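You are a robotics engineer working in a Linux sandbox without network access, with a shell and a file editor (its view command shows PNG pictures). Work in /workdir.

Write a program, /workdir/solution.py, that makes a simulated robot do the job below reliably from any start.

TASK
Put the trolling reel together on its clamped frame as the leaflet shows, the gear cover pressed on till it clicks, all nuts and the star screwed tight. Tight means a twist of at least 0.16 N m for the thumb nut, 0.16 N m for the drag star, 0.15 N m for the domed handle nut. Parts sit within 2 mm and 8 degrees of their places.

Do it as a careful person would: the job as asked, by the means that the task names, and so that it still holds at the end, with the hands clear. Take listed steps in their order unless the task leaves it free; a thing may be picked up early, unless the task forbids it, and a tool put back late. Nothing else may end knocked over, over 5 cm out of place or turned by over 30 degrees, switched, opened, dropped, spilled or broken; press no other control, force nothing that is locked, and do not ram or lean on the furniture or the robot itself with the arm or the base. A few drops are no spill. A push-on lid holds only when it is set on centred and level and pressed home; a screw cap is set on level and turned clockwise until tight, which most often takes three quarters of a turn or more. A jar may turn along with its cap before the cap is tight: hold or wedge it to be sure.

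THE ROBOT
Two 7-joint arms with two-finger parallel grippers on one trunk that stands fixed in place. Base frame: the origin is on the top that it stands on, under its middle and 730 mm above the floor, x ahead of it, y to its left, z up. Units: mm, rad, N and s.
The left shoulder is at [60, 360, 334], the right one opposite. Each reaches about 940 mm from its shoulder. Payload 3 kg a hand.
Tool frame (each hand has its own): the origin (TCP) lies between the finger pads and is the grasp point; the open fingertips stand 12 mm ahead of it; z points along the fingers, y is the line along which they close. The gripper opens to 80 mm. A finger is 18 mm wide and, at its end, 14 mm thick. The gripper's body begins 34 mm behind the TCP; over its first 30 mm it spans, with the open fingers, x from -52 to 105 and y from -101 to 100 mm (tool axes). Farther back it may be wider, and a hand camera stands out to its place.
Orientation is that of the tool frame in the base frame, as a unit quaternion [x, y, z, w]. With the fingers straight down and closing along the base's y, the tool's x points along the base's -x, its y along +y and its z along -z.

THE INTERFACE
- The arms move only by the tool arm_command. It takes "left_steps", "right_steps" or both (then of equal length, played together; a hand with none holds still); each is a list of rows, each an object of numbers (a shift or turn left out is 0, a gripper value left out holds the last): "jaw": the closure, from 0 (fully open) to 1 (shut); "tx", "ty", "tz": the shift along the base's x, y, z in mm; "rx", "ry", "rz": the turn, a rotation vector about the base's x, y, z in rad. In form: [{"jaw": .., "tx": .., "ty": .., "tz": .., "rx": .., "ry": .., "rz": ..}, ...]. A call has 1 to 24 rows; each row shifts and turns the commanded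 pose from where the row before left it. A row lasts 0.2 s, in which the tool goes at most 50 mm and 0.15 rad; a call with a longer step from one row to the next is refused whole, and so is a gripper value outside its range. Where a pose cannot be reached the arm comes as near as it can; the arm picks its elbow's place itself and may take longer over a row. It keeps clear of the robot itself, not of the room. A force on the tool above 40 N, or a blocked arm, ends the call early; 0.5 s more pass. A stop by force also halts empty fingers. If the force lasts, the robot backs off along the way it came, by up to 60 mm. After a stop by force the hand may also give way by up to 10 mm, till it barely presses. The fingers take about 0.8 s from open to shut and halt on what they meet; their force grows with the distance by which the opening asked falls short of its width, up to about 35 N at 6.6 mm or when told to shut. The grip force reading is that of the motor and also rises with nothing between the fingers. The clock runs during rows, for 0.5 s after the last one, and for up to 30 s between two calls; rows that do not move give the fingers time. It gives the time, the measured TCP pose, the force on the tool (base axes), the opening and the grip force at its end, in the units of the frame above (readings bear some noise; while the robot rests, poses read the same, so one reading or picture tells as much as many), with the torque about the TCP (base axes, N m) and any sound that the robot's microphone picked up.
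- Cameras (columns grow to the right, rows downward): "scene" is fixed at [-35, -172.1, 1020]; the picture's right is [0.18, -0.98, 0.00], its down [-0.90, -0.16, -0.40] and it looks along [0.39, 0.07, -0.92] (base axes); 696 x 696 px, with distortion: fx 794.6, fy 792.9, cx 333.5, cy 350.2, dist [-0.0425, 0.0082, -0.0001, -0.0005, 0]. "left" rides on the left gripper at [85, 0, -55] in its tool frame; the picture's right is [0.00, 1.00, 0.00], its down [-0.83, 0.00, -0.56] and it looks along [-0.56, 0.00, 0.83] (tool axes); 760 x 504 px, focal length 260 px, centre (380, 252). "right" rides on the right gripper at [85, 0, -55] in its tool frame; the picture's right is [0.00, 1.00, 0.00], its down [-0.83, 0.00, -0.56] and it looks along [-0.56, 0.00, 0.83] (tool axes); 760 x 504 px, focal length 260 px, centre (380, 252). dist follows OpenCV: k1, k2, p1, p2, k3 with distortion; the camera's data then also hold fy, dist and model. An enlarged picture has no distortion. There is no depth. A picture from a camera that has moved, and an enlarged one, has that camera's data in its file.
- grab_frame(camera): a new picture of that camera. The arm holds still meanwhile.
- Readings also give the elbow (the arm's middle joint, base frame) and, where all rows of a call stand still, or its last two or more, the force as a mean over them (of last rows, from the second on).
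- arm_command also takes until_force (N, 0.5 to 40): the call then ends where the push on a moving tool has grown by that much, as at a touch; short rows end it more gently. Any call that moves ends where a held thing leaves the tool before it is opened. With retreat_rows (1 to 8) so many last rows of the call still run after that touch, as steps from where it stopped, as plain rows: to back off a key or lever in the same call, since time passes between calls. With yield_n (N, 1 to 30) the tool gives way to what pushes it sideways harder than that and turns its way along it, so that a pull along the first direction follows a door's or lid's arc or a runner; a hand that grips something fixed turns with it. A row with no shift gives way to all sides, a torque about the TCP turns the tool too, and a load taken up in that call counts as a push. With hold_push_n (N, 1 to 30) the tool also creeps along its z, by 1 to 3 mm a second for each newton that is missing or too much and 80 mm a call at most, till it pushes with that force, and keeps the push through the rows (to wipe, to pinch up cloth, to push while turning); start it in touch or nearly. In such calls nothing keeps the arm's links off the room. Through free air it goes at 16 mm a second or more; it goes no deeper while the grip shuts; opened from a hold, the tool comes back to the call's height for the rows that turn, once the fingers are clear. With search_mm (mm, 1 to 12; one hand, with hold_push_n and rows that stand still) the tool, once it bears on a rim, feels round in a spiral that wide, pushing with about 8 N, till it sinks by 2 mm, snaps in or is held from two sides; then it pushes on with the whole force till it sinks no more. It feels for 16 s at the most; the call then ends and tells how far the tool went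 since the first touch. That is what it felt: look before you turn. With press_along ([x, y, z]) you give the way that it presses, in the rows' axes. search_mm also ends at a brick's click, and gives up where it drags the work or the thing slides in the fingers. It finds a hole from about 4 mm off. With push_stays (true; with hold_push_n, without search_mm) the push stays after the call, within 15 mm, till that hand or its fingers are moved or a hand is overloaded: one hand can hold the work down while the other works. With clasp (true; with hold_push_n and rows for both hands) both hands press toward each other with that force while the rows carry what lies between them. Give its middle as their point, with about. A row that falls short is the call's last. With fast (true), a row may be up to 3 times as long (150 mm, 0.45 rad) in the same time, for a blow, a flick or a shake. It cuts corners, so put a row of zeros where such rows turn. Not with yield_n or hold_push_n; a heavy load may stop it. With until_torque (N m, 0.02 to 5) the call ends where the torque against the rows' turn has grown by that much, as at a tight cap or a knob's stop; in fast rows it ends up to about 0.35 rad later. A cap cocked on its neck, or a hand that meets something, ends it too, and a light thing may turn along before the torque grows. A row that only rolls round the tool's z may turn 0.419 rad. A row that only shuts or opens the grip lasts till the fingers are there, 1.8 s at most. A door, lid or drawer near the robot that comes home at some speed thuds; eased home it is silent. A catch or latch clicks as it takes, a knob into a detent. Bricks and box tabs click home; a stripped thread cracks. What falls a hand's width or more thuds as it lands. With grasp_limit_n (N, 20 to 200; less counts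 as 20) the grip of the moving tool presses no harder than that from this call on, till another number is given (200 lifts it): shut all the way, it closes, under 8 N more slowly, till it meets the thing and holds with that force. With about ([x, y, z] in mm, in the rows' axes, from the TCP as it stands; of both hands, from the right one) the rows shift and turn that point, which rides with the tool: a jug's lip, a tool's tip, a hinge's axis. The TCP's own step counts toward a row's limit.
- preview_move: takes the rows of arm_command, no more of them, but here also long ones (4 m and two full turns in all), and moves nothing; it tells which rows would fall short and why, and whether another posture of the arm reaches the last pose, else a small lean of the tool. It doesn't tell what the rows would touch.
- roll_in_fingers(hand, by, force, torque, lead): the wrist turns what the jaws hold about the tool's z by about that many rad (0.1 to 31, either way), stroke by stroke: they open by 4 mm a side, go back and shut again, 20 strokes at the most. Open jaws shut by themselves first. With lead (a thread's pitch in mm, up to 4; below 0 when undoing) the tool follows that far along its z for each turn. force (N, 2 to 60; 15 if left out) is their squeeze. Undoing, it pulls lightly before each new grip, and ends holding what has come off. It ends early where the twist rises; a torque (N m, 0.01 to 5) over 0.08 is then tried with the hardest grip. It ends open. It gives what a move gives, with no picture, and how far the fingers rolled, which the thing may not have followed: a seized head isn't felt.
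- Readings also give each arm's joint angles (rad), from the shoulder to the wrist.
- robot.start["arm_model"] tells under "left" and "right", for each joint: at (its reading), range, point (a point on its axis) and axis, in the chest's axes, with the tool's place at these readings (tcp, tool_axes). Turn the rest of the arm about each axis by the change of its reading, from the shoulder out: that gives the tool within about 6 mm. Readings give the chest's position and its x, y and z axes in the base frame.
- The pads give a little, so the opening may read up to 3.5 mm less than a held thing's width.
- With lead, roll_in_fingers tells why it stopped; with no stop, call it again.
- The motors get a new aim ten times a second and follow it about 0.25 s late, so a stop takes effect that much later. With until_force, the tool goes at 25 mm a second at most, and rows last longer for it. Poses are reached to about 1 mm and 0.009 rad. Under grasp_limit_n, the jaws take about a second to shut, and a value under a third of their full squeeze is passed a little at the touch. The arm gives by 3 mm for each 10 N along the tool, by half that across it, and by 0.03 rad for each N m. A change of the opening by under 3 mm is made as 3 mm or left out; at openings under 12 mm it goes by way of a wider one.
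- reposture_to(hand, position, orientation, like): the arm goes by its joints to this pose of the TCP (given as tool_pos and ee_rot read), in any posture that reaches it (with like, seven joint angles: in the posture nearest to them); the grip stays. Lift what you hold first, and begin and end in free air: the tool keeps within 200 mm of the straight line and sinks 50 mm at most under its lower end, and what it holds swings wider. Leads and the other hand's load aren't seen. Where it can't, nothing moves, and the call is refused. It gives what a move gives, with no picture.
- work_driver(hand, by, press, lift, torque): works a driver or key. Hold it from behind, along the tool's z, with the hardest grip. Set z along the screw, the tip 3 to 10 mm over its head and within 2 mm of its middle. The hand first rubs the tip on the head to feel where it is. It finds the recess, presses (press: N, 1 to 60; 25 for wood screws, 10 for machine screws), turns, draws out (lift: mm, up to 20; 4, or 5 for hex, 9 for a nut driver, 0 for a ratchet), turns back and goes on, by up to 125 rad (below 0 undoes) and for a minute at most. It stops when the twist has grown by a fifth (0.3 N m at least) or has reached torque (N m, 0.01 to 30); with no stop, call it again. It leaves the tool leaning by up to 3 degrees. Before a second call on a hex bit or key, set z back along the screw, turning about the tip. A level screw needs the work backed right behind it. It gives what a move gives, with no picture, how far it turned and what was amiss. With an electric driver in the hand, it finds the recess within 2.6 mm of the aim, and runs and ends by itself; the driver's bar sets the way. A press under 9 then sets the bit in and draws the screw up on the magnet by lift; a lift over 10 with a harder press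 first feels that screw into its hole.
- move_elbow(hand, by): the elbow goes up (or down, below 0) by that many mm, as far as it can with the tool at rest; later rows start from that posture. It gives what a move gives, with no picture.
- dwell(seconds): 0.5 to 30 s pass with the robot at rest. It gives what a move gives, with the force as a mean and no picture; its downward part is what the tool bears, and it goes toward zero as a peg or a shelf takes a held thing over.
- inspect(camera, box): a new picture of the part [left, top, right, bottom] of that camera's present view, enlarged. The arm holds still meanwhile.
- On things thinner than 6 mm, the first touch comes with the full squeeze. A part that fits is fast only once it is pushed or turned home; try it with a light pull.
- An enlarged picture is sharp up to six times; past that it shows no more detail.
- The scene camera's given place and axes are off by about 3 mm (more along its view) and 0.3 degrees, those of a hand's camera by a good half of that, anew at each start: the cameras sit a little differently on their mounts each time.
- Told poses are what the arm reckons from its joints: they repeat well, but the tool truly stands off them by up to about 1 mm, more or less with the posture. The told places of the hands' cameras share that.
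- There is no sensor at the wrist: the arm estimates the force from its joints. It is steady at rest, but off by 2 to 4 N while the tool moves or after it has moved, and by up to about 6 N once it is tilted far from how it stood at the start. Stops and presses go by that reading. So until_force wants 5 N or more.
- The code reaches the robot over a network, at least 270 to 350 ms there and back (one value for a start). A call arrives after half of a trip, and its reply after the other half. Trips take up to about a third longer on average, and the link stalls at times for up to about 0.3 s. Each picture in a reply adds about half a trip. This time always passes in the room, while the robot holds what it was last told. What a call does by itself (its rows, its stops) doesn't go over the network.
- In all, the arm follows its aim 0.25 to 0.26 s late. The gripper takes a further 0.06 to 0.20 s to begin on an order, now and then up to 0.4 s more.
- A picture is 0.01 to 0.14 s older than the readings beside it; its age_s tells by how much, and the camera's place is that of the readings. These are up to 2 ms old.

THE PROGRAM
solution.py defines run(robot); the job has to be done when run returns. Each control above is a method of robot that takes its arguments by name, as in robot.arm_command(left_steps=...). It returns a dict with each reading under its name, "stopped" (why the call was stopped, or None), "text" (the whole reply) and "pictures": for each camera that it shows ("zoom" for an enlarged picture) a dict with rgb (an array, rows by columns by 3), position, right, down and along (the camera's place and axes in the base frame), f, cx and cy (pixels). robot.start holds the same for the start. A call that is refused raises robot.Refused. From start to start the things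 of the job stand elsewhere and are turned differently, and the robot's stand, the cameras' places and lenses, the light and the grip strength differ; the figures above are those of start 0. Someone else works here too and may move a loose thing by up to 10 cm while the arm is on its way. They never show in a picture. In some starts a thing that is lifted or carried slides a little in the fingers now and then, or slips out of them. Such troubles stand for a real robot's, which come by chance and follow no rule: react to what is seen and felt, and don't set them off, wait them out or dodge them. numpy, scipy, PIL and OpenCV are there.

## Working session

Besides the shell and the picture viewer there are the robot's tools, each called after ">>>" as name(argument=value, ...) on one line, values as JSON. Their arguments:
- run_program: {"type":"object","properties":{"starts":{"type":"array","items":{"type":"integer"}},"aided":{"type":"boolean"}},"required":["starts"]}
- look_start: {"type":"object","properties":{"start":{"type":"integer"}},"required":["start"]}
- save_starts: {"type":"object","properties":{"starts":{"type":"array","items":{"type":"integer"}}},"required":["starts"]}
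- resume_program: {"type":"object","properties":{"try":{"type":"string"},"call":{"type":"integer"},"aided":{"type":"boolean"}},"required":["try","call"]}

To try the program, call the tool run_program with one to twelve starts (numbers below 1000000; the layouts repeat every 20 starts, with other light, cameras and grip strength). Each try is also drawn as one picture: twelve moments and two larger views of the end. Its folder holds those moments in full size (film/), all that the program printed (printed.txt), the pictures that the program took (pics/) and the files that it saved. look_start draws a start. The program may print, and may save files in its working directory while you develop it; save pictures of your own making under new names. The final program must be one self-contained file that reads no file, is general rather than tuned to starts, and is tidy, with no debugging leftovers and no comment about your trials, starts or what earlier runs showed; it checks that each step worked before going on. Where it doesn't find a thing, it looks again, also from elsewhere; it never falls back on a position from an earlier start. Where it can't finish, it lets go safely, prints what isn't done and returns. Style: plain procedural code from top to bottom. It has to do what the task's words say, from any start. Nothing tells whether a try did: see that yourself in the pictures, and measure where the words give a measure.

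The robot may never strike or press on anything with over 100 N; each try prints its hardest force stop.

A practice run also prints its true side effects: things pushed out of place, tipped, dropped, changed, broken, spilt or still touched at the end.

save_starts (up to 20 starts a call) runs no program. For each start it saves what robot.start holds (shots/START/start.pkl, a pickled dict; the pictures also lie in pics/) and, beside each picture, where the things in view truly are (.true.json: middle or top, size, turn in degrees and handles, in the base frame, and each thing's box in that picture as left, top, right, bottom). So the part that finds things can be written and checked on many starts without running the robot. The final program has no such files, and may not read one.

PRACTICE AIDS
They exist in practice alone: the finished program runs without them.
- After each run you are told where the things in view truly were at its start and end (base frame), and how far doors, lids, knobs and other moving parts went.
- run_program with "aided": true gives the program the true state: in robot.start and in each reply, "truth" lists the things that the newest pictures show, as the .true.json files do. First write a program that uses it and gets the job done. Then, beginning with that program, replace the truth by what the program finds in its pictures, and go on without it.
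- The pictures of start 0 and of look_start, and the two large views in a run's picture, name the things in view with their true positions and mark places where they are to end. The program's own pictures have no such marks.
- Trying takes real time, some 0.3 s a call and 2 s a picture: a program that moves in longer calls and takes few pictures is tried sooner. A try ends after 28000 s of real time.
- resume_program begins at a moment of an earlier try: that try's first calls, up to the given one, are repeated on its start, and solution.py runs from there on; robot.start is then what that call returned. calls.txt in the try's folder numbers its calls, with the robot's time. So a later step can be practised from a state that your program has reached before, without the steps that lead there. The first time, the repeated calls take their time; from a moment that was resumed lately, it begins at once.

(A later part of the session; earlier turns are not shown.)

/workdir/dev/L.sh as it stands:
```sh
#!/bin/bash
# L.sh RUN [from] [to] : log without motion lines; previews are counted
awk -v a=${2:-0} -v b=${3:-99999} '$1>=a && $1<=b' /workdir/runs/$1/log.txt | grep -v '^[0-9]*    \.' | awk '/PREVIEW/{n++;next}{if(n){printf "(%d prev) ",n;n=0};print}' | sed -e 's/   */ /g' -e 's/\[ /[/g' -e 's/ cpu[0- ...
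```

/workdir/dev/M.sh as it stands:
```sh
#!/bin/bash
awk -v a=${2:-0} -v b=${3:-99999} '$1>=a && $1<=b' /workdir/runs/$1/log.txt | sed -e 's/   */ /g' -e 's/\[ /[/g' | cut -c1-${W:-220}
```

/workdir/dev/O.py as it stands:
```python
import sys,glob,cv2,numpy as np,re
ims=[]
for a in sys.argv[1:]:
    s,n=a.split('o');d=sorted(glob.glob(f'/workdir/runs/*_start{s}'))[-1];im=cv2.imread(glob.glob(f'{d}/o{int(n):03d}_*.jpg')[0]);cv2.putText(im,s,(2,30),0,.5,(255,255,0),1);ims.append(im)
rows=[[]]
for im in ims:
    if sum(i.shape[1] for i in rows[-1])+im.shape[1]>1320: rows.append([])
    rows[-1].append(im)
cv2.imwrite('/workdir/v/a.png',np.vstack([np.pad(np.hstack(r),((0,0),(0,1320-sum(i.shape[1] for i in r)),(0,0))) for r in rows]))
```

```bash
cd /workdir; W=190 dev/L.sh 028_start65 330 1000 | grep -v -E "plan_for|recover" | head -40; ls runs/028_start65/o0{1,2}[0-9]*
```

```text
336 examine spool [463.2 -354.9 8.4] y-0.1 t0.2 up1.0  o10
354 take spool hover0.89 all0.85 d[-0.1 -0. -0.1] w9.6/10.0
359 has_slid spool True d[-3.6 0.7 2.4] r[0.1 -0.5 0.3] tight0.45 loose0.63 d[-3.6 0.7 2.4] r[0.1 -0.5 0.3] o11
362 has_slid spool False d[0.1 0.1 -0.9] r[0.1 -0.4 0. ] tight0.71 loose0.85 d[2.5 0.5 -2.5] r[0. 0.5 0.3] o12
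403 has_slid spool False d[0.3 -0. 0.1] r[0. 0.4 0. ] tight0.54 loose0.54 d[16.6 -0.1 -2.5] r[0.1 11.1 -0.4] o13
435 has_slid spool False d[0.4 0. 0. ] r[-0. 0.6 0. ] tight0.47 loose0.52 d[4.1 0.1 -1.2] r[-0. -0.9 -0.4] o14
472 seen_on_reel spool off[0.1 0.3 59.4] [339.8 -23.3 80.4] y134.8 t0.2 s0.42 next0.40 o15
484 seen_on_reel spool off[-0.5 -0.6 69.4] [339.2 -24.2 90.4] y135.6 t0.4 s0.48 next0.48 o16
484 SETBACK do_step do_step/check_seat/give_up_seat : the spool is not on its seat
502 hunt spool at[339.7 -23.6 66.5] True [334. -7.5 145.7]up0.9 0.47 TRUTH wound reel spool[343.0, -19.0, 85.0]y159.0t56;
527 examine spool* [333.1 -29.3 78.3] y-0.3 t0.0 up1.0  o17
553 best spool [333.1 -29.4 78.5] y-0.3 t0.1 0.39 o18
553 SETBACK do_step do_step/bring/<genexpr>/fetch/take/take : the spool did not come with the hand
570 examine spool* [342.7 -29.7 79.1] y-0.4 t0.0 up1.0  o19
598 best spool [342.8 -29.7 79.2] y-0.4 t0.1 0.31 o20
598 SETBACK do_step do_step/bring/<genexpr>/fetch/take/take : the spool did not come with the hand
614 examine spool* [370.9 -37.4 65.7] y-1.1 t11.5 up1.0  o21
646 best spool [370.8 -37.4 66. ] y-1.4 t11.5 0.34 o22
646 SETBACK do_step do_step/bring/<genexpr>/fetch/take/take : the spool did not come with the hand
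677 examine spool* [342.5 -30.4 72.5] y0.5 t4.1 up1.0  o23
704 best spool [342.5 -30.5 72.5] y0.4 t4.1 0.34 o24
704 SETBACK do_step do_step/bring/<genexpr>/fetch/take/take : the spool did not come with the hand
723 examine spool* [340.2 -36.7 71.1] y91.8 t24.2 up0.9  o25
737 best spool [339.8 -35.9 71.2] y91.8 t24.2 0.14 o26
737 SETBACK do_step do_step/bring/<genexpr>/fetch/take/take : the spool has moved
752 examine spool* [343.6 -32.7 65.8] y118.4 t17.9 up1.0  o27
779 best spool [343.7 -32.7 66.1] y118.1 t18.0 0.35 o28
779 SETBACK do_step do_step/bring/<genexpr>/fetch/take/take : the spool did not come with the hand
797 best spool [349.6 3.8 117.9] y-97.7 t54.6 0.39 o29
797 SETBACK do_step do_step/bring/<genexpr>/fetch/examine : the spool is not where it was seen
853 survey head(449,-199)0.67 cover(185,-198)0.75 handle(170,65)0.66 star(330,-258)0.74 sleeve(100,-56)0.82 thumb(261,134)0.73 pinion(187,-75)0.75 thumb(479,113)0.68 thumb(196,-34)0.68 domed
853 TRUTH wound reel spool[343.0, -19.0, 85.0]y159.0t56; gear cover[185.0, -199.0, 17.0]y169.0t11;
889 hunt spool at[339.7 -23.6 -0. ] True [343. -17.3 84.9]up0.6 0.62 TRUTH wound reel spool[343.0, -19.0, 85.0]y159.0t56;
911 examine spool* [333.6 -53.9 58.6] y74.5 t55.7 up0.6  o30 wound reel spool[343.0, -19.0, 85.0]y159.0t56;
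943 take spool hover0.86 all0.78 d[0. -0.1 0.1] w9.6/10.0
952 has_slid spool True d[4.3 0.3 7. ] r[-0. 6.7 -0.1] tight0.69 loose0.94 d[4.3 0.3 7. ] r[-0. 6.7 -0.1] o31
958 has_slid spool False d[0.4 -0.4 0.2] r[-0. -0.5 -0.3] tight0.95 loose0.96 d[0.9 -0.5 0.7] r[0. -0. -0.3] o32
990 seen_on_reel spool off[0.3 0.6 0.5] [339.9 -23. 21.5] y0.3 t0.1 s0.83 next0.67 o33 wound reel spool[340.0, -25.0, 67.0]y88.0t0;
990 do_step DONE spool real1766
990 == STEP 4 head plate call 436
runs/028_start65/o010_ex.jpg
runs/028_start65/o011_held.jpg
runs/028_start65/o012_held.jpg
runs/028_start65/o013_held.jpg
runs/028_start65/o014_held.jpg
runs/028_start65/o015_seen.jpg
runs/028_start65/o016_seen.jpg
runs/028_start65/o017_ex.jpg
runs/028_start65/o018_fail.jpg
runs/028_start65/o019_ex.jpg
runs/028_start65/o020_fail.jpg
runs/028_start65/o021_ex.jpg
runs/028_start65/o022_fail.jpg
runs/028_start65/o023_ex.jpg
runs/028_start65/o024_fail.jpg
runs/028_start65/o025_ex.jpg
runs/028_start65/o026_fail.jpg
runs/028_start65/o027_ex.jpg
runs/028_start65/o028_fail.jpg
runs/028_start65/o029_fail.jpg
```

```bash
cd /workdir; W=200 dev/M.sh 028_start65 354 472 | grep -v PREV | cut -c1-200;  python3 dev/O.py 65o11 65o12 65o13 65o14 65o15 65o17
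```

```text
354 . r arm until_for=20 [462.2 -354.6 123.6] y-75.5 t0.5 F [0.8 1.2 -5.5] Tz-0.16 w 9.6 q3 -0.18 q7 1.33 head pan, tilt: [-0.058, 1.136]
354 take spool hover0.89 all0.85 d[-0.1 -0. -0.1] w9.6/10.0 cpu0.4
356 . r arm [462.2 -354.5 170.7] y-75.5 t0.5 F [0.5 2. -5.1] Tz0.06 w 9.6 q3 -0.18 q7 1.37 head pan, tilt: [-0.058, 1.136]
359 . r arm [339.2 -23.5 188. ] y0.3 t0.5 F [0.9 -0.3 -3.3] Tz0.05 w 9.6 q3 0.24 q7 0.86 head pan, tilt: [-0.058, 1.136]
359 has_slid spool True d[-3.6 0.7 2.4] r[0.1 -0.5 0.3] tight0.45 loose0.63 d[-3.6 0.7 2.4] r[0.1 -0.5 0.3] o11 cpu0.7
362 . r arm [337.5 -24.6 188.6] y0.3 t0.5 F [-0.1 0.9 -3.3] Tz-0.04 w 9.6 q3 0.23 q7 0.84 head pan, tilt: [-0.058, 1.136]
362 has_slid spool False d[0.1 0.1 -0.9] r[0.1 -0.4 0. ] tight0.71 loose0.85 d[2.5 0.5 -2.5] r[0. 0.5 0.3] o12 cpu0.7
364 . r arm [337.1 -24.3 182. ] y0.7 t0.9 F [1. 1.1 -4.2] Tz0.01 w 9.6 q3 0.23 q7 0.82 head pan, tilt: [-0.058, 1.136]
368 . r arm until_for=7 [337.1 -24.3 153.9] y0.8 t0.9 F [1.3 0.6 -3.6] Tz-0.02 w 9.6 q3 0.23 q7 0.84 head pan, tilt: [-0.058, 1.136] | stopped in row 17 (right hand): UF; ~ now lies on the row's line,
392 . r arm hold_push=10 search_mm=3 [363.3 -29.4 121. ] y3.5 t9.6 F [3.5 1.1 4.3] Tz0.05 w 9.6 q3 0.22 q7 0.56 the right tool went since the first touch: [25.8, -5.3, -32.8] | head pan, tilt: [-0.058
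394 . r arm until_for=7 [364.8 -29.9 117.5] y3.2 t9.5 F [1.7 1.2 -2.5] Tz0.15 w 9.6 q3 0.22 q7 0.56 head pan, tilt: [-0.058, 1.136] | stopped in row 4 (right hand): UF; ~ now lies on the row's line, a
397 . r arm hold_push=10 search_mm=3 [370.1 -29.4 110.7] y2.8 t13.8 F [1.4 0. -3.5] Tz0.08 w 9.6 q3 0.23 q7 0.50 the right tool went since the first touch: [4.1, -0.3, -5.5] | head pan, tilt: [-0.058,
400 . r arm [369.7 -29.5 188.7] y2.9 t13.7 F [-0.3 2. -4.7] Tz0.03 w 9.6 q3 0.23 q7 0.52 head pan, tilt: [-0.058, 1.136]
403 . r arm [338.5 -25.1 188.4] y30.3 t1.1 F [0.8 1.7 -5.5] Tz0.11 w 9.6 q3 0.29 q7 0.31 head pan, tilt: [-0.058, 1.136]
403 has_slid spool False d[0.3 -0. 0.1] r[0. 0.4 0. ] tight0.54 loose0.54 d[16.6 -0.1 -2.5] r[0.1 11.1 -0.4] o13 cpu0.9
405 . r arm [337.9 -25.9 181.8] y30.6 t0.4 F [0.8 1.4 -5. ] Tz0.11 w 9.6 q3 0.30 q7 0.31 head pan, tilt: [-0.058, 1.136]
409 . r arm until_for=7 [339.2 -25.7 160.3] y30.6 t0.5 F [-0.4 2.2 -4. ] Tz0.18 w 9.6 q3 0.30 q7 0.33 head pan, tilt: [-0.058, 1.136] | stopped in row 14 (right hand): UF; ~ now lies on the row's line
416 . r arm hold_push=10 search_mm=3 [349.5 -21.3 148.4] y28.5 t8.9 F [1. 1.6 -3.7] Tz0.15 w 9.6 q3 0.28 q7 0.19 the right tool went since the first touch: [10.5, 4.0, -11.7] | head pan, tilt: [-0.058
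418 . r arm until_for=7 [350.6 -20.8 147.4] y28.4 t8.9 F [2.7 2.1 -2.6] Tz-0.05 w 9.6 q3 0.28 q7 0.19 head pan, tilt: [-0.058, 1.136] | stopped in row 4 (right hand): UF; ~ now lies on the row's line,
426 . r arm hold_push=10 search_mm=3 [372.3 -15.8 107. ] y27.0 t17.1 F [-0.1 0.8 7.6] Tz-0.09 w 9.6 q3 0.26 q7 0.12 the right tool went since the first touch: [21.6, 5.2, -40.3] | head pan, tilt: [-0.
430 . r arm [371.1 -16.9 184.3] y27.1 t17.0 F [-0.1 1.6 -4.5] Tz0.07 w 9.6 q3 0.28 q7 0.13 head pan, tilt: [-0.058, 1.136]
432 . r arm [371.7 -17. 189.9] y27.1 t17.0 F [0.7 1.5 -4.6] Tz0.19 w 9.6 q3 0.28 q7 0.13 head pan, tilt: [-0.058, 1.136]
434 . r arm [339.2 -25.7 190.3] y60.5 t0.8 F [-0.2 1.1 -4.7] Tz0.08 w 9.6 q3 0.33 q7 -0.22 head pan, tilt: [-0.058, 1.136]
435 . r arm [339.5 -26.4 188.2] y60.5 t0.5 F [-0.2 1.5 -4.2] Tz0.04 w 9.6 q3 0.33 q7 -0.23 head pan, tilt: [-0.058, 1.136]
435 has_slid spool False d[0.4 0. 0. ] r[-0. 0.6 0. ] tight0.47 loose0.52 d[4.1 0.1 -1.2] r[-0. -0.9 -0.4] o14 cpu1.0
437 . r arm [339.5 -27.3 181.6] y60.5 t0.5 F [0.6 2.1 -3.9] Tz0.13 w 9.6 q3 0.33 q7 -0.22 head pan, tilt: [-0.058, 1.136]
438 . r arm [338.5 -26.5 182. ] y60.5 t0.1 F [0.9 1.4 -4.7] Tz0.17 w 9.6 q3 0.33 q7 -0.21 head pan, tilt: [-0.058, 1.136]
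442 . r arm until_for=7 [339.3 -25.8 162.5] y60.7 t0.4 F [0.3 1.3 -3.6] Tz0.03 w 9.6 q3 0.34 q7 -0.18 head pan, tilt: [-0.058, 1.136] | stopped in row 13 (right hand): UF; ~ now lies on the row's line
450 . r arm hold_push=10 search_mm=3 [345.9 -9.7 143.1] y65.1 t8.2 F [1.1 1.4 -3.3] Tz0.14 w 9.6 q3 0.34 q7 -0.02 the right tool went since the first touch: [6.3, 15.9, -19.3] | head pan, tilt: [-0.05
452 . r arm until_for=7 [346.4 -8.5 142.1] y65.1 t8.2 F [1.3 0.9 -2.5] Tz0.07 w 9.6 q3 0.34 q7 -0.02 head pan, tilt: [-0.058, 1.136] | stopped in row 4 (right hand): UF; ~ now lies on the row's line, 
461 . r arm hold_push=10 search_mm=3 [349.9 7.4 103.9] y69.5 t16.7 F [-0.7 1.8 -3.9] Tz0.13 w 9.6 q3 0.32 q7 0.09 the right tool went since the first touch: [3.3, 16.1, -38.1] | head pan, tilt: [-0.05
463 . r arm [350. 7.6 103.9] y69.5 t16.7 F [-0.8 1.7 -1.6] Tz0.17 w 16.6 q3 0.32 q7 0.09 head pan, tilt: [-0.058, 1.136]
464 . r arm [349.9 7.5 125.9] y69.5 t16.7 F [0.8 0.6 -2.4] Tz-0.10 w 16.6 q3 0.34 q7 0.06 head pan, tilt: [-0.058, 1.136]
467 . r arm [349.9 7.6 125.9] y69.5 t16.8 F [0.8 0.6 -2.7] Tz-0.08 w 79.9 q3 0.34 q7 0.06 head pan, tilt: [-0.058, 1.136]
469 . r arm [335. -26.5 142. ] y30.0 t0.0 F [0.6 1.5 -1.2] Tz0.03 w 79.9 q3 0.33 q7 0.37 head pan, tilt: [-0.058, 1.136]
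472 . r arm [333.3 -20.2 141.6] y-30.1 t0.2 F [-1.2 1.4 -0.7] Tz0.18 w 79.9 q3 0.31 q7 1.44 head pan, tilt: [-0.058, 1.136]
472 seen_on_reel spool off[0.1 0.3 59.4] [339.8 -23.3 80.4] y134.8 t0.2 s0.42 next0.40 o15 cpu2.1
```

View /workdir/v/a.png

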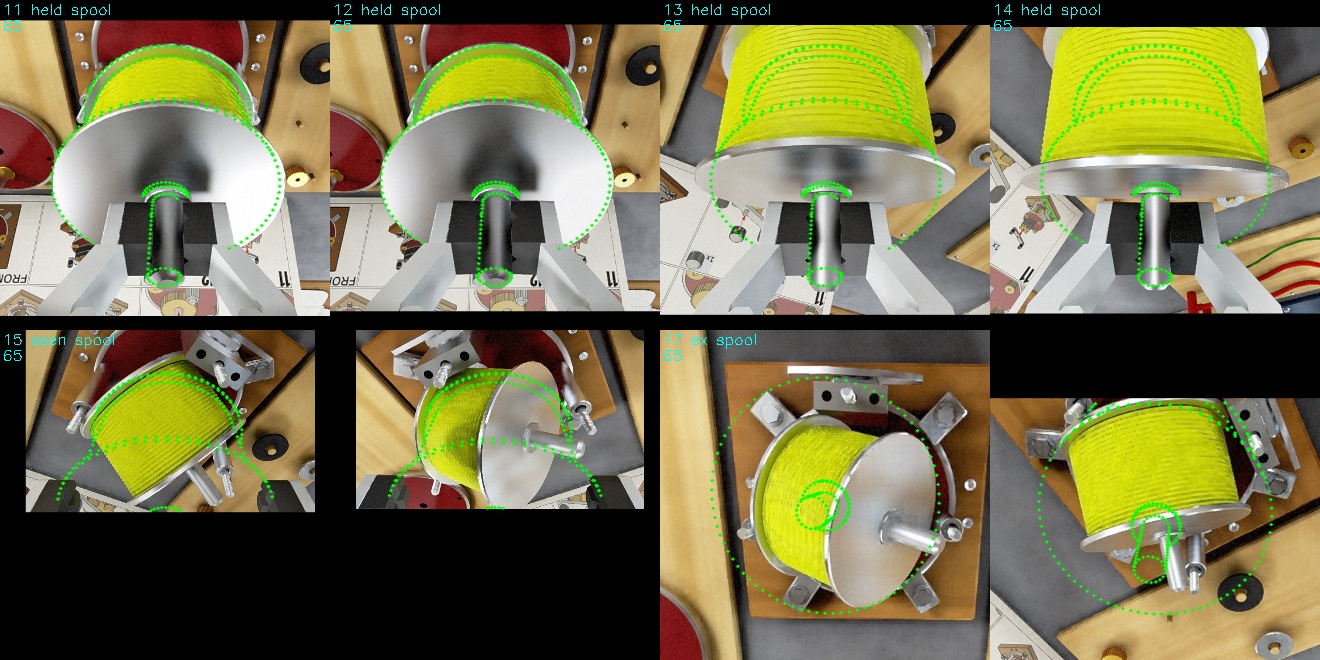

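```bash
cd /workdir; cat > dev/t39.py <<'E'
import glob,re,collections
S=collections.defaultdict(list)
for d in sorted(glob.glob('runs/031_*')+glob.glob('runs/028_*')):
    for l in open(d+'/log.txt'):
        m=re.match(r"(\d+) has_slid ([a-z ]+) (True|False).*tight([\d.]+) loose([\d.]+).* (o\d+)",l)
        if m: S[m[2]].append((max(float(m[4]),float(m[5])),d[-2:]+m[6]))
for k,v in S.items(): print(k,len(v),sorted(v)[:6])
E
python3 dev/t39.py; grep -h "search_mm" runs/031_*/log.txt | sed -e 's/   */ /g' -e 's/\[ /[/g' -e 's/Tz.*first touch//' | cut -c1-130; grep -h -B1 -A3 "stopped in.*force\|leant" runs/031_start87/log.txt | sed -e 's/   */ /g' -e 's/\[ /[/g'| grep -v UF | cut -c1-250 | head -20
```

```text
foot 25 [(0.77, '71o6'), (0.8, '71o2'), (0.81, '60o2'), (0.82, '94o2'), (0.84, '84o6'), (0.84, '97o2')]
pillar 38 [(0.87, '87o6'), (0.89, '94o8'), (0.9, '76o8'), (0.91, '65o5'), (0.91, '76o5'), (0.91, '82o5')]
spool 24 [(0.52, '65o14'), (0.54, '65o13'), (0.63, '65o11'), (0.75, '60o11'), (0.79, '87o12'), (0.81, '63o11')]
head plate 19 [(0.68, '71o21'), (0.71, '68o14'), (0.71, '87o15'), (0.73, '60o14'), (0.74, '94o14'), (0.76, '69o14')]
thumb nut 62 [(0.57, '66o34'), (0.72, '76o29'), (0.75, '65o39'), (0.75, '68o27'), (0.77, '60o39'), (0.78, '95o26')]
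handle 24 [(0.5, '61o57'), (0.56, '76o57'), (0.57, '68o65'), (0.58, '63o57'), (0.59, '82o53'), (0.59, '84o64')]
domed nut 21 [(0.65, '69o63'), (0.69, '60o77'), (0.71, '60o75'), (0.72, '68o70'), (0.72, '69o65'), (0.73, '69o66')]
main gear 20 [(0.48, '97o37'), (0.5, '97o31'), (0.6, '76o33'), (0.7, '61o30'), (0.78, '63o31'), (0.8, '92o33')]
pinion 22 [(0.56, '69o34'), (0.63, '69o33'), (0.75, '66o8'), (0.75, '82o32'), (0.85, '61o33'), (0.9, '65o55')]
black washer 17 [(0.62, '69o38'), (0.67, '69o37'), (0.82, '68o47'), (0.82, '87o38'), (0.83, '63o39'), (0.83, '84o43')]
steel washer 18 [(0.79, '71o45'), (0.82, '60o54'), (0.82, '76o42'), (0.83, '66o12'), (0.85, '63o43'), (0.85, '69o42')]
sleeve 17 [(0.82, '60o57'), (0.83, '61o43'), (0.83, '92o46'), (0.85, '68o53'), (0.85, '71o48'), (0.85, '95o43')]
cover 23 [(0.8, '68o56'), (0.81, '97o57'), (0.84, '94o44'), (0.85, '60o64'), (0.87, '87o50'), (0.87, '95o46')]
star 18 [(0.84, '65o70'), (0.87, '61o53'), (0.87, '63o52'), (0.87, '84o60'), (0.87, '97o62'), (0.88, '60o67')]
999 . l arm hold_push=10 search_mm=3 [350.1 -75.5 114. ] y-90.2 t0.5 F [1.2 -0.3 2.9] : [0.1, 2.1, -6.3] | stopped in row 3 (left 
1221 . l arm hold_push=10 search_mm=3 [370.9 -25.7 140.4] y-134.0 t1.4 F [-0.2 -0.3 0. ] : [1.0, 1.5, -14.6] | stopped in row 3 (l
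1377 . r arm hold_push=10 search_mm=3 [369.5 -25.3 121.9] y-135.1 t1.2 F [-0.3 0.3 0.5] : [-0.8, -0.5, -30.1] | stopped in row 3 (
1436 . r arm hold_push=10 search_mm=3 [369.9 -25.5 121.8] y-135.3 t0.2 F [-0.2 -1.3 -2. ] : [-0.7, -0.9, -36.4] | stopped in row 3
1522 . l arm hold_push=10 search_mm=3 [371.9 -24.7 127. ] y-120.1 t9.9 F [-0.5 0.9 1.7] : [-0.9, 0.3, -29.8] | stopped in row 3 (l
1586 . l arm hold_push=10 search_mm=3 [363.6 -29.3 124.7] y-164.0 t45.3 F [1.4 -0.3 5. ] : [1.1, 0.8, -10.1] | stopped in row 3 (l
724 . r arm hold_push=10 search_mm=3 [290.4 -24.3 114.9] y15.1 t9.5 F [-0.3 -1.3 1.7] : [0.0, 0.0, 0.0] | stopped in row 3 (right 
1495 . l arm hold_push=10 search_mm=3 [371.4 -26.2 121.6] y-124.8 t0.0 F [2.4 2.2 0.9] : [1.1, 0.8, -33.4] | stopped in row 3 (lef
1878 . l arm hold_push=10 search_mm=3 [372.4 -27.2 125.9] y-60.6 t1.5 F [-0.1 1.5 1.9] : [0.9, -0.7, -0.2] | stopped in row 3 (lef
1996 . l arm hold_push=10 search_mm=3 [372. -26.4 122. ] y-167.8 t2.9 F [-1. 1.4 2.2] : [1.2, 0.1, -10.9] | stopped in row 3 (left
2140 . l arm hold_push=10 search_mm=3 [371.4 -26. 147.4] y60.0 t0.5 F [-1.1 0.9 2.1] : [0.6, 0.8, -7.0] | stopped in row 3 (left h
2688 . l arm hold_push=10 search_mm=3 [371.3 -26. 167.5] y44.6 t1.0 F [1. 1.6 1.3] : [1.2, 1.3, -3.1] | stopped in row 3 (left han
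207 . r arm hold_push=10 search_mm=3 [288.8 -25.9 142.1] y89.5 t0.5 F [-0.3 -1.3 0.3] : [-0.6, -1.0, -15.3] | stopped in row 3 (ri
611 . r arm hold_push=10 search_mm=3 [372. -24.6 133.1] y31.0 t1.5 F [-0.1 -0.8 2.9] : [1.4, -0.6, -4.4] | stopped in row 3 (right
1096 . r arm hold_push=10 search_mm=3 [349.4 -74.6 113.2] y75.1 t10.4 F [-1.3 -1.6 2. ] : [0.1, 0.3, -6.0] | stopped in row 3 (rig
1323 . l arm hold_push=10 search_mm=3 [369.1 -23.8 121.9] y-61.2 t2.2 F [1.3 -0.2 1.7] : [-0.5, 1.0, -32.6] | stopped in row 3 (le
1550 . r arm hold_push=10 search_mm=3 [369.8 -24.2 121.9] y-135.0 t1.3 F [0.2 -0.3 1.6] : [-1.2, -0.2, -29.2] | stopped in row 3 (
1924 . l arm hold_push=10 search_mm=3 [368.8 -24.8 147.1] y28.8 t0.6 F [2.6 -1.5 1. ] : [-0.8, 0.7, -6.9] | stopped in row 3 (left
2148 . l arm hold_push=10 search_mm=3 [368.8 -23.2 153.8] y-89.8 t0.2 F [2.1 -1.7 1.4] : [-0.9, 1.0, -5.0] | stopped in row 3 (lef
2209 . l arm hold_push=10 search_mm=3 [368.5 -24.2 166.4] y-164.7 t0.4 F [0.6 -0.5 2.8] : [-0.4, 0.6, -2.4] | stopped in row 3 (le
593 . r arm hold_push=10 search_mm=3 [370.7 -24.5 134.9] y-30.0 t0.8 F [-1.4 1. 1. ] : [2.8, -0.1, -4.6] | stopped in row 3 (right
705 . l arm hold_push=10 search_mm=3 [289.6 -23.3 114.5] y-149.4 t10.4 F [-0.6 0.6 0.2] : [0.4, 2.3, -6.4] | stopped in row 3 (lef
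1428 . l arm hold_push=10 search_mm=3 [368.4 -24.1 121.5] y-119.0 t0.7 F [-1.8 1.8 1.5] : [-0.7, 0.6, 0.0] | stopped in row 3 (lef
1780 . l arm hold_push=10 search_mm=3 [368.3 -23.8 125.1] y165.1 t1.8 F [-0.9 -0.1 0.5] : [-1.1, 0.0, -30.0] | stopped in row 3 (l
261 . l arm hold_push=10 search_mm=3 [288.9 -224.9 82.7] y-89.7 t0.6 F [0.9 -0.1 0.4] : [-0.1, 0.6, -60.3] | stopped in row 3 (lef
332 . l arm hold_push=10 search_mm=3 [348.4 -175.9 80.7] y0.1 t0.5 F [0.3 -0.3 -0.1] : [-0.2, 0.5, -60.5] | stopped in row 3 (left
1264 . r arm hold_push=10 search_mm=3 [348.7 -275.2 113.3] y-75.3 t0.8 F [0.2 -1. 3. ] : [-1.3, 1.2, -6.5] | stopped in row 3 (rig
1541 . r arm hold_push=10 search_mm=3 [371.7 -224.1 119.6] y46.0 t19.4 F [-0.1 -1.7 1.5] : [0.9, -0.1, -37.2] | stopped in row 3 (
571 . r arm hold_push=10 search_mm=3 [289.3 -25.3 114.4] y0.2 t0.3 F [-1.8 1. 0.1] : [-0.5, -0.5, -5.8] | stopped in row 3 (right 
1243 . l arm hold_push=10 search_mm=3 [371.5 -25.6 124.7] y-76.0 t1.8 F [-0.3 1.2 0.4] : [0.5, 0.5, -30.1] | stopped in row 3 (lef
1640 . l arm hold_push=10 search_mm=3 [374.2 -22.6 125.5] y13.2 t30.4 F [1.6 -1.7 7.9] : [-0.2, 0.8, -0.3]
1750 . l arm hold_push=10 search_mm=3 [370.8 -24.4 147.4] y-45.0 t0.6 F [1.1 -1. 1.3] : [0.2, 0.9, -6.9] | stopped in row 3 (left 
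363 . l arm hold_push=10 search_mm=3 [348.9 -77.4 80.5] y-59.3 t0.5 F [-0.2 0.2 1.4] : [-1.2, -0.1, -0.2] | stopped in row 3 (left
538 . l arm hold_push=10 search_mm=3 [374.1 -26.4 132.1] y-29.5 t1.8 F [0.4 -1.6 6.6] : [3.4, 0.2, -1.8]
844 . l arm hold_push=10 search_mm=3 [349. 24.2 117.5] y-14.4 t1.2 F [-1.2 0.1 1.8] : [-0.1, 0.1, -0.1] | stopped in row 3 (left h
1300 . l arm hold_push=10 search_mm=3 [370.2 -26.1 121.7] y-29.0 t0.2 F [-1.9 0.2 0.3] : [-0.7, 0.9, -32.8] | stopped in row 3 (le
1386 . r arm hold_push=10 search_mm=3 [337.9 -26.3 115.4] y20.7 t10.8 F [-0.3 -2.2 1.1] : [-0.7, -0.6, -11.8] | stopped in row 3 (
1465 . r arm hold_push=10 search_mm=3 [368.4 -25. 122.1] y179.8 t1.0 F [1. -0.9 -1.9] : [-1.4, 0.9, -30.5] | stopped in row 3 (rig
1527 . r arm hold_push=10 search_mm=3 [369.3 -26.7 124.8] y75.5 t1.3 F [0.7 -1.7 0.9] : [-1.1, 0.1, -28.4] | stopped in row 3 (rig
1616 . l arm hold_push=10 search_mm=3 [371.2 -25.6 127.6] y-134.8 t9.2 F [-2. -0.7 1. ] : [-0.7, 0.3, -29.8] | stopped in row 3 (l
1777 . l arm hold_push=10 search_mm=3 [370.1 -26.4 154.5] y-14.9 t0.0 F [-0.7 -2.3 2.4] : [-1.3, 0.1, -6.9] | stopped in row 3 (le
652 . l arm hold_push=10 search_mm=3 [290.1 -25. 113.3] y-45.1 t0.3 F [0.5 -0.9 -0.3] : [0.0, 0.6, -5.8] | stopped in row 3 (left 
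2035 . r arm hold_push=10 search_mm=3 [370. -24.7 122. ] y-134.8 t1.2 F [1.2 -1.4 -1.9] : [-0.5, -1.2, -29.8] | stopped in row 3 (
2323 . r arm hold_push=10 search_mm=3 [370. -24.1 121.9] y-11.0 t1.7 F [-3.8 -7.7 6.7] : [0.0, 0.9, 0.0] | stopped in row 3 (right
341 . r arm hold_push=10 search_mm=3 [348.9 -74.4 80.8] y134.8 t1.2 F [-0.5 -0.6 -0.6] : [0.1, 0.6, 0.0] | stopped in row 3 (right
518 . r arm hold_push=10 search_mm=3 [368.9 -23.9 135.5] y134.3 t1.2 F [2. 0. 0.2] : [-0.1, -0.3, -3.7] | stopped in row 3 (right 
809 . r arm hold_push=10 search_mm=3 [349. 24.6 112.6] y90.3 t0.5 F [0.2 0.9 0.7] : [0.0, 0.0, -0.1] | stopped in row 3 (right han
1258 . l arm hold_push=10 search_mm=3 [369.1 -25.2 121.4] y-45.1 t3.0 F [-2.4 0.2 0.1] : [-0.2, 0.4, -33.1] | stopped in row 3 (le
1494 . r arm hold_push=10 search_mm=3 [370.7 -24.7 121.9] y-179.8 t0.8 F [-1.2 0.7 -0.1] : [-0.5, 0.2, -30.4] | stopped in row 3 (
1584 . l arm hold_push=10 search_mm=3 [371.3 -17.3 129. ] y-105.2 t44.4 F [-2.1 2.6 0. ] : [-0.6, 0.8, 0.0] | stopped in row 3 (le
1671 . l arm hold_push=10 search_mm=3 [368.6 -25.6 124.7] y-13.0 t9.8 F [-0.8 1. 0.9] : [0.3, -0.6, -10.8] | stopped in row 3 (lef
2015 . l arm hold_push=10 search_mm=3 [369.5 -23.7 155. ] y-89.6 t10.9 F [-0.4 0.5 0.1] : [-0.7, 0.7, 0.0] | stopped in row 3 (lef
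1096 . r arm hold_push=10 search_mm=3 [349.4 -74.6 113.2] y75.1 t10.4 F [-1.3 -1.6 2. ] Tz0.14 w 20.9 q3 2.21 q7 -1.11 the right tool went since the first touch: [0.1, 0.3, -6.0] | stopped in row 3 (right hand): the force on the tool passed its limit
1097 . r arm [349.3 -74.6 113.2] y75.1 t10.4 F [0. -0.8 0.7] Tz0.13 w 28.1 q3 2.21 q7 -1.11 
1098 . r arm [349.8 -74. 134.4] y75.0 t10.4 F [-0.6 -1. 0.9] Tz0.12 w 28.1 q3 2.10 q7 -0.69 
1100 . r arm [349.8 -73.9 134.4] y75.1 t10.3 F [-0.7 -0.8 0.9] Tz0.11 w 79.6 q3 2.10 q7 -0.69 
```

```bash
cd /workdir/dev; wc mock.py t15.py t34.py t23.py; cat t15.py t34.py; sed -n 1,60p mock.py
```

```text
  38  113 2053 mock.py
   6   12  418 t15.py
  20   58 1424 t34.py
  20  112 1379 t23.py
  84  295 5274 total
from V import *
import pickle
def setup(n,hand='right'):
    st=pickle.load(open(f'/workdir/shots/{n}/start.pkl','rb'));job.robot.start=st;job.arms=st['arm_model'];job.chest=np.array(st['chest position']);job.hand=hand;job.readings=st
    job.frame=shift(340,FY.get(n,-25),0);job.ground,job.fixed=fixture_map([]),fixture_map(PEGS)
    job.parts=[];job.reel=[SimpleNamespace(kind='frame',pose=job.frame)];update_maps()
from t15 import *
import V
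from scipy.spatial.transform import Rotation
def state(run,n,hand):
    s=int(run.split('start')[1]);setup(s%20,hand)
    d=pickle.load(open(sorted(glob.glob(f'/workdir/runs/{run}/state{n:02d}_*.pkl'))[0],'rb'));vars(job).update(d['job']);job.steps=d['steps'];job.hand=hand;job.unseen=0;job.held=None;set_frame(job.frame);job.failures=[]
def at(p,yaw,pitch,w):
    T=shift(*p)@downward(yaw*DEG,pitch*DEG);j,r=postures(T)
    job.readings={job.hand+'_tool_pos':T[:3,3]-job.biases[job.hand],job.hand+'_ee_rot':Rotation.from_matrix(T[:3,:3]).as_quat(),job.hand+'_joint angles':j[0],job.hand+'_grip_width':w};print('nominal',j.round(2),r,graded(T[None],w)[1]);return T

def rt(S,G,op,load=None):
    t=time.time()
    try: P=route(S,G,op,load);print('  ok',len(P),P[0][:3,3],P[-1][:3,3],'minz',min(p[2,3] for p in P),'%.1fs'%(time.time()-t))
    except Setback as e: print('  FAIL',e,'%.1fs'%(time.time()-t))
route.__globals__['passable_share']=lambda p:1
if __name__=='__main__':
    state('028_start68',5,'left');T=at((235.6,-265,48.1),-29.8,45,80)
    for y in (30,105,210): rt(T,shift(114,-195,40)@downward(y*DEG,(10 if y<200 else -10)*DEG),36)
    state('028_start61',15,'right');T=at((160.1,-45.1,52.5),-61.3,-10,15);job.parts=[p for p in job.parts if p.kind!='handle'];update_maps()
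    rt(T,shift(370,-25,180)@downward(90*DEG,-10*DEG),15);rt(T,shift(370,-25,180)@downward(-90*DEG,-10*DEG),15)
"""kinematic stand-in for the robot: rows are followed exactly"""
import pickle,json,numpy as np,importlib.util,sys,glob
from scipy.spatial.transform import Rotation as Rot
def module(path='/workdir/solution.py'):
    sp=importlib.util.spec_from_file_location('sol',path);m=importlib.util.module_from_spec(sp);sp.loader.exec_module(m);return m
def truth(n):
    T={}
    for f in glob.glob(f'/workdir/shots/{n}/pics/*.true.json'):
        d=json.load(open(f)); d=d if isinstance(d,list) else d.get('things',d)
        for t in d: T[(t['name'],tuple(t['centre']))]=t
    return list(T.values())
class Mock:
    class Refused(Exception): pass
    def __init__(s,n,m):
        s.start=pickle.load(open(f'/workdir/shots/{n}/start.pkl','rb'));s.start['truth']=truth(n);s.r=dict(s.start);s.m=m;s.calls=0
    def arm_command(s,**k):
        r=s.r=dict(s.r);s.calls+=1
        for h in('left','right'):
            rows=k.get(h+'_steps')
            if not rows: continue
            assert len(rows)<=24
            p=np.array(r[h+'_tool_pos'],float);R=Rot.from_quat(r[h+'_ee_rot'])
            for w in rows:
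                d=np.array([w.get(a,0) for a in('tx','ty','tz')]);v=np.array([w.get(a,0) for a in('rx','ry','rz')])
                assert np.linalg.norm(d)<=50 and np.linalg.norm(v)<=.419
                p+=d;R=Rot.from_rotvec(v)*R
                if 'jaw' in w: r[h+'_grip_width']=80*(1-w['jaw'])
            r[h+'_tool_pos']=p;r[h+'_ee_rot']=R.as_quat();r['clock']=round(r['clock']+.2*len(rows)+.8,1)
            s.m.job.readings=r;r[h+'_joint angles']=s.m.postures([s.m.tool()])[0][0]
        return r
    def reposture_to(s,hand,position,orientation,like):
        r=s.r=dict(s.r);s.calls+=1;r['clock']=round(r['clock']+1+np.abs(like-r[hand+'_joint angles']).max()/.7,1)
        r[hand+'_tool_pos']=position;r[hand+'_ee_rot']=orientation;r[hand+'_joint angles']=like;return r
    def inspect(s,**k): return {}
    def grab_frame(s,**k): return s.start
if __name__=='__main__':
    for n in sys.argv[1:]:
        m=module();m.run(Mock(int(n),m))
```

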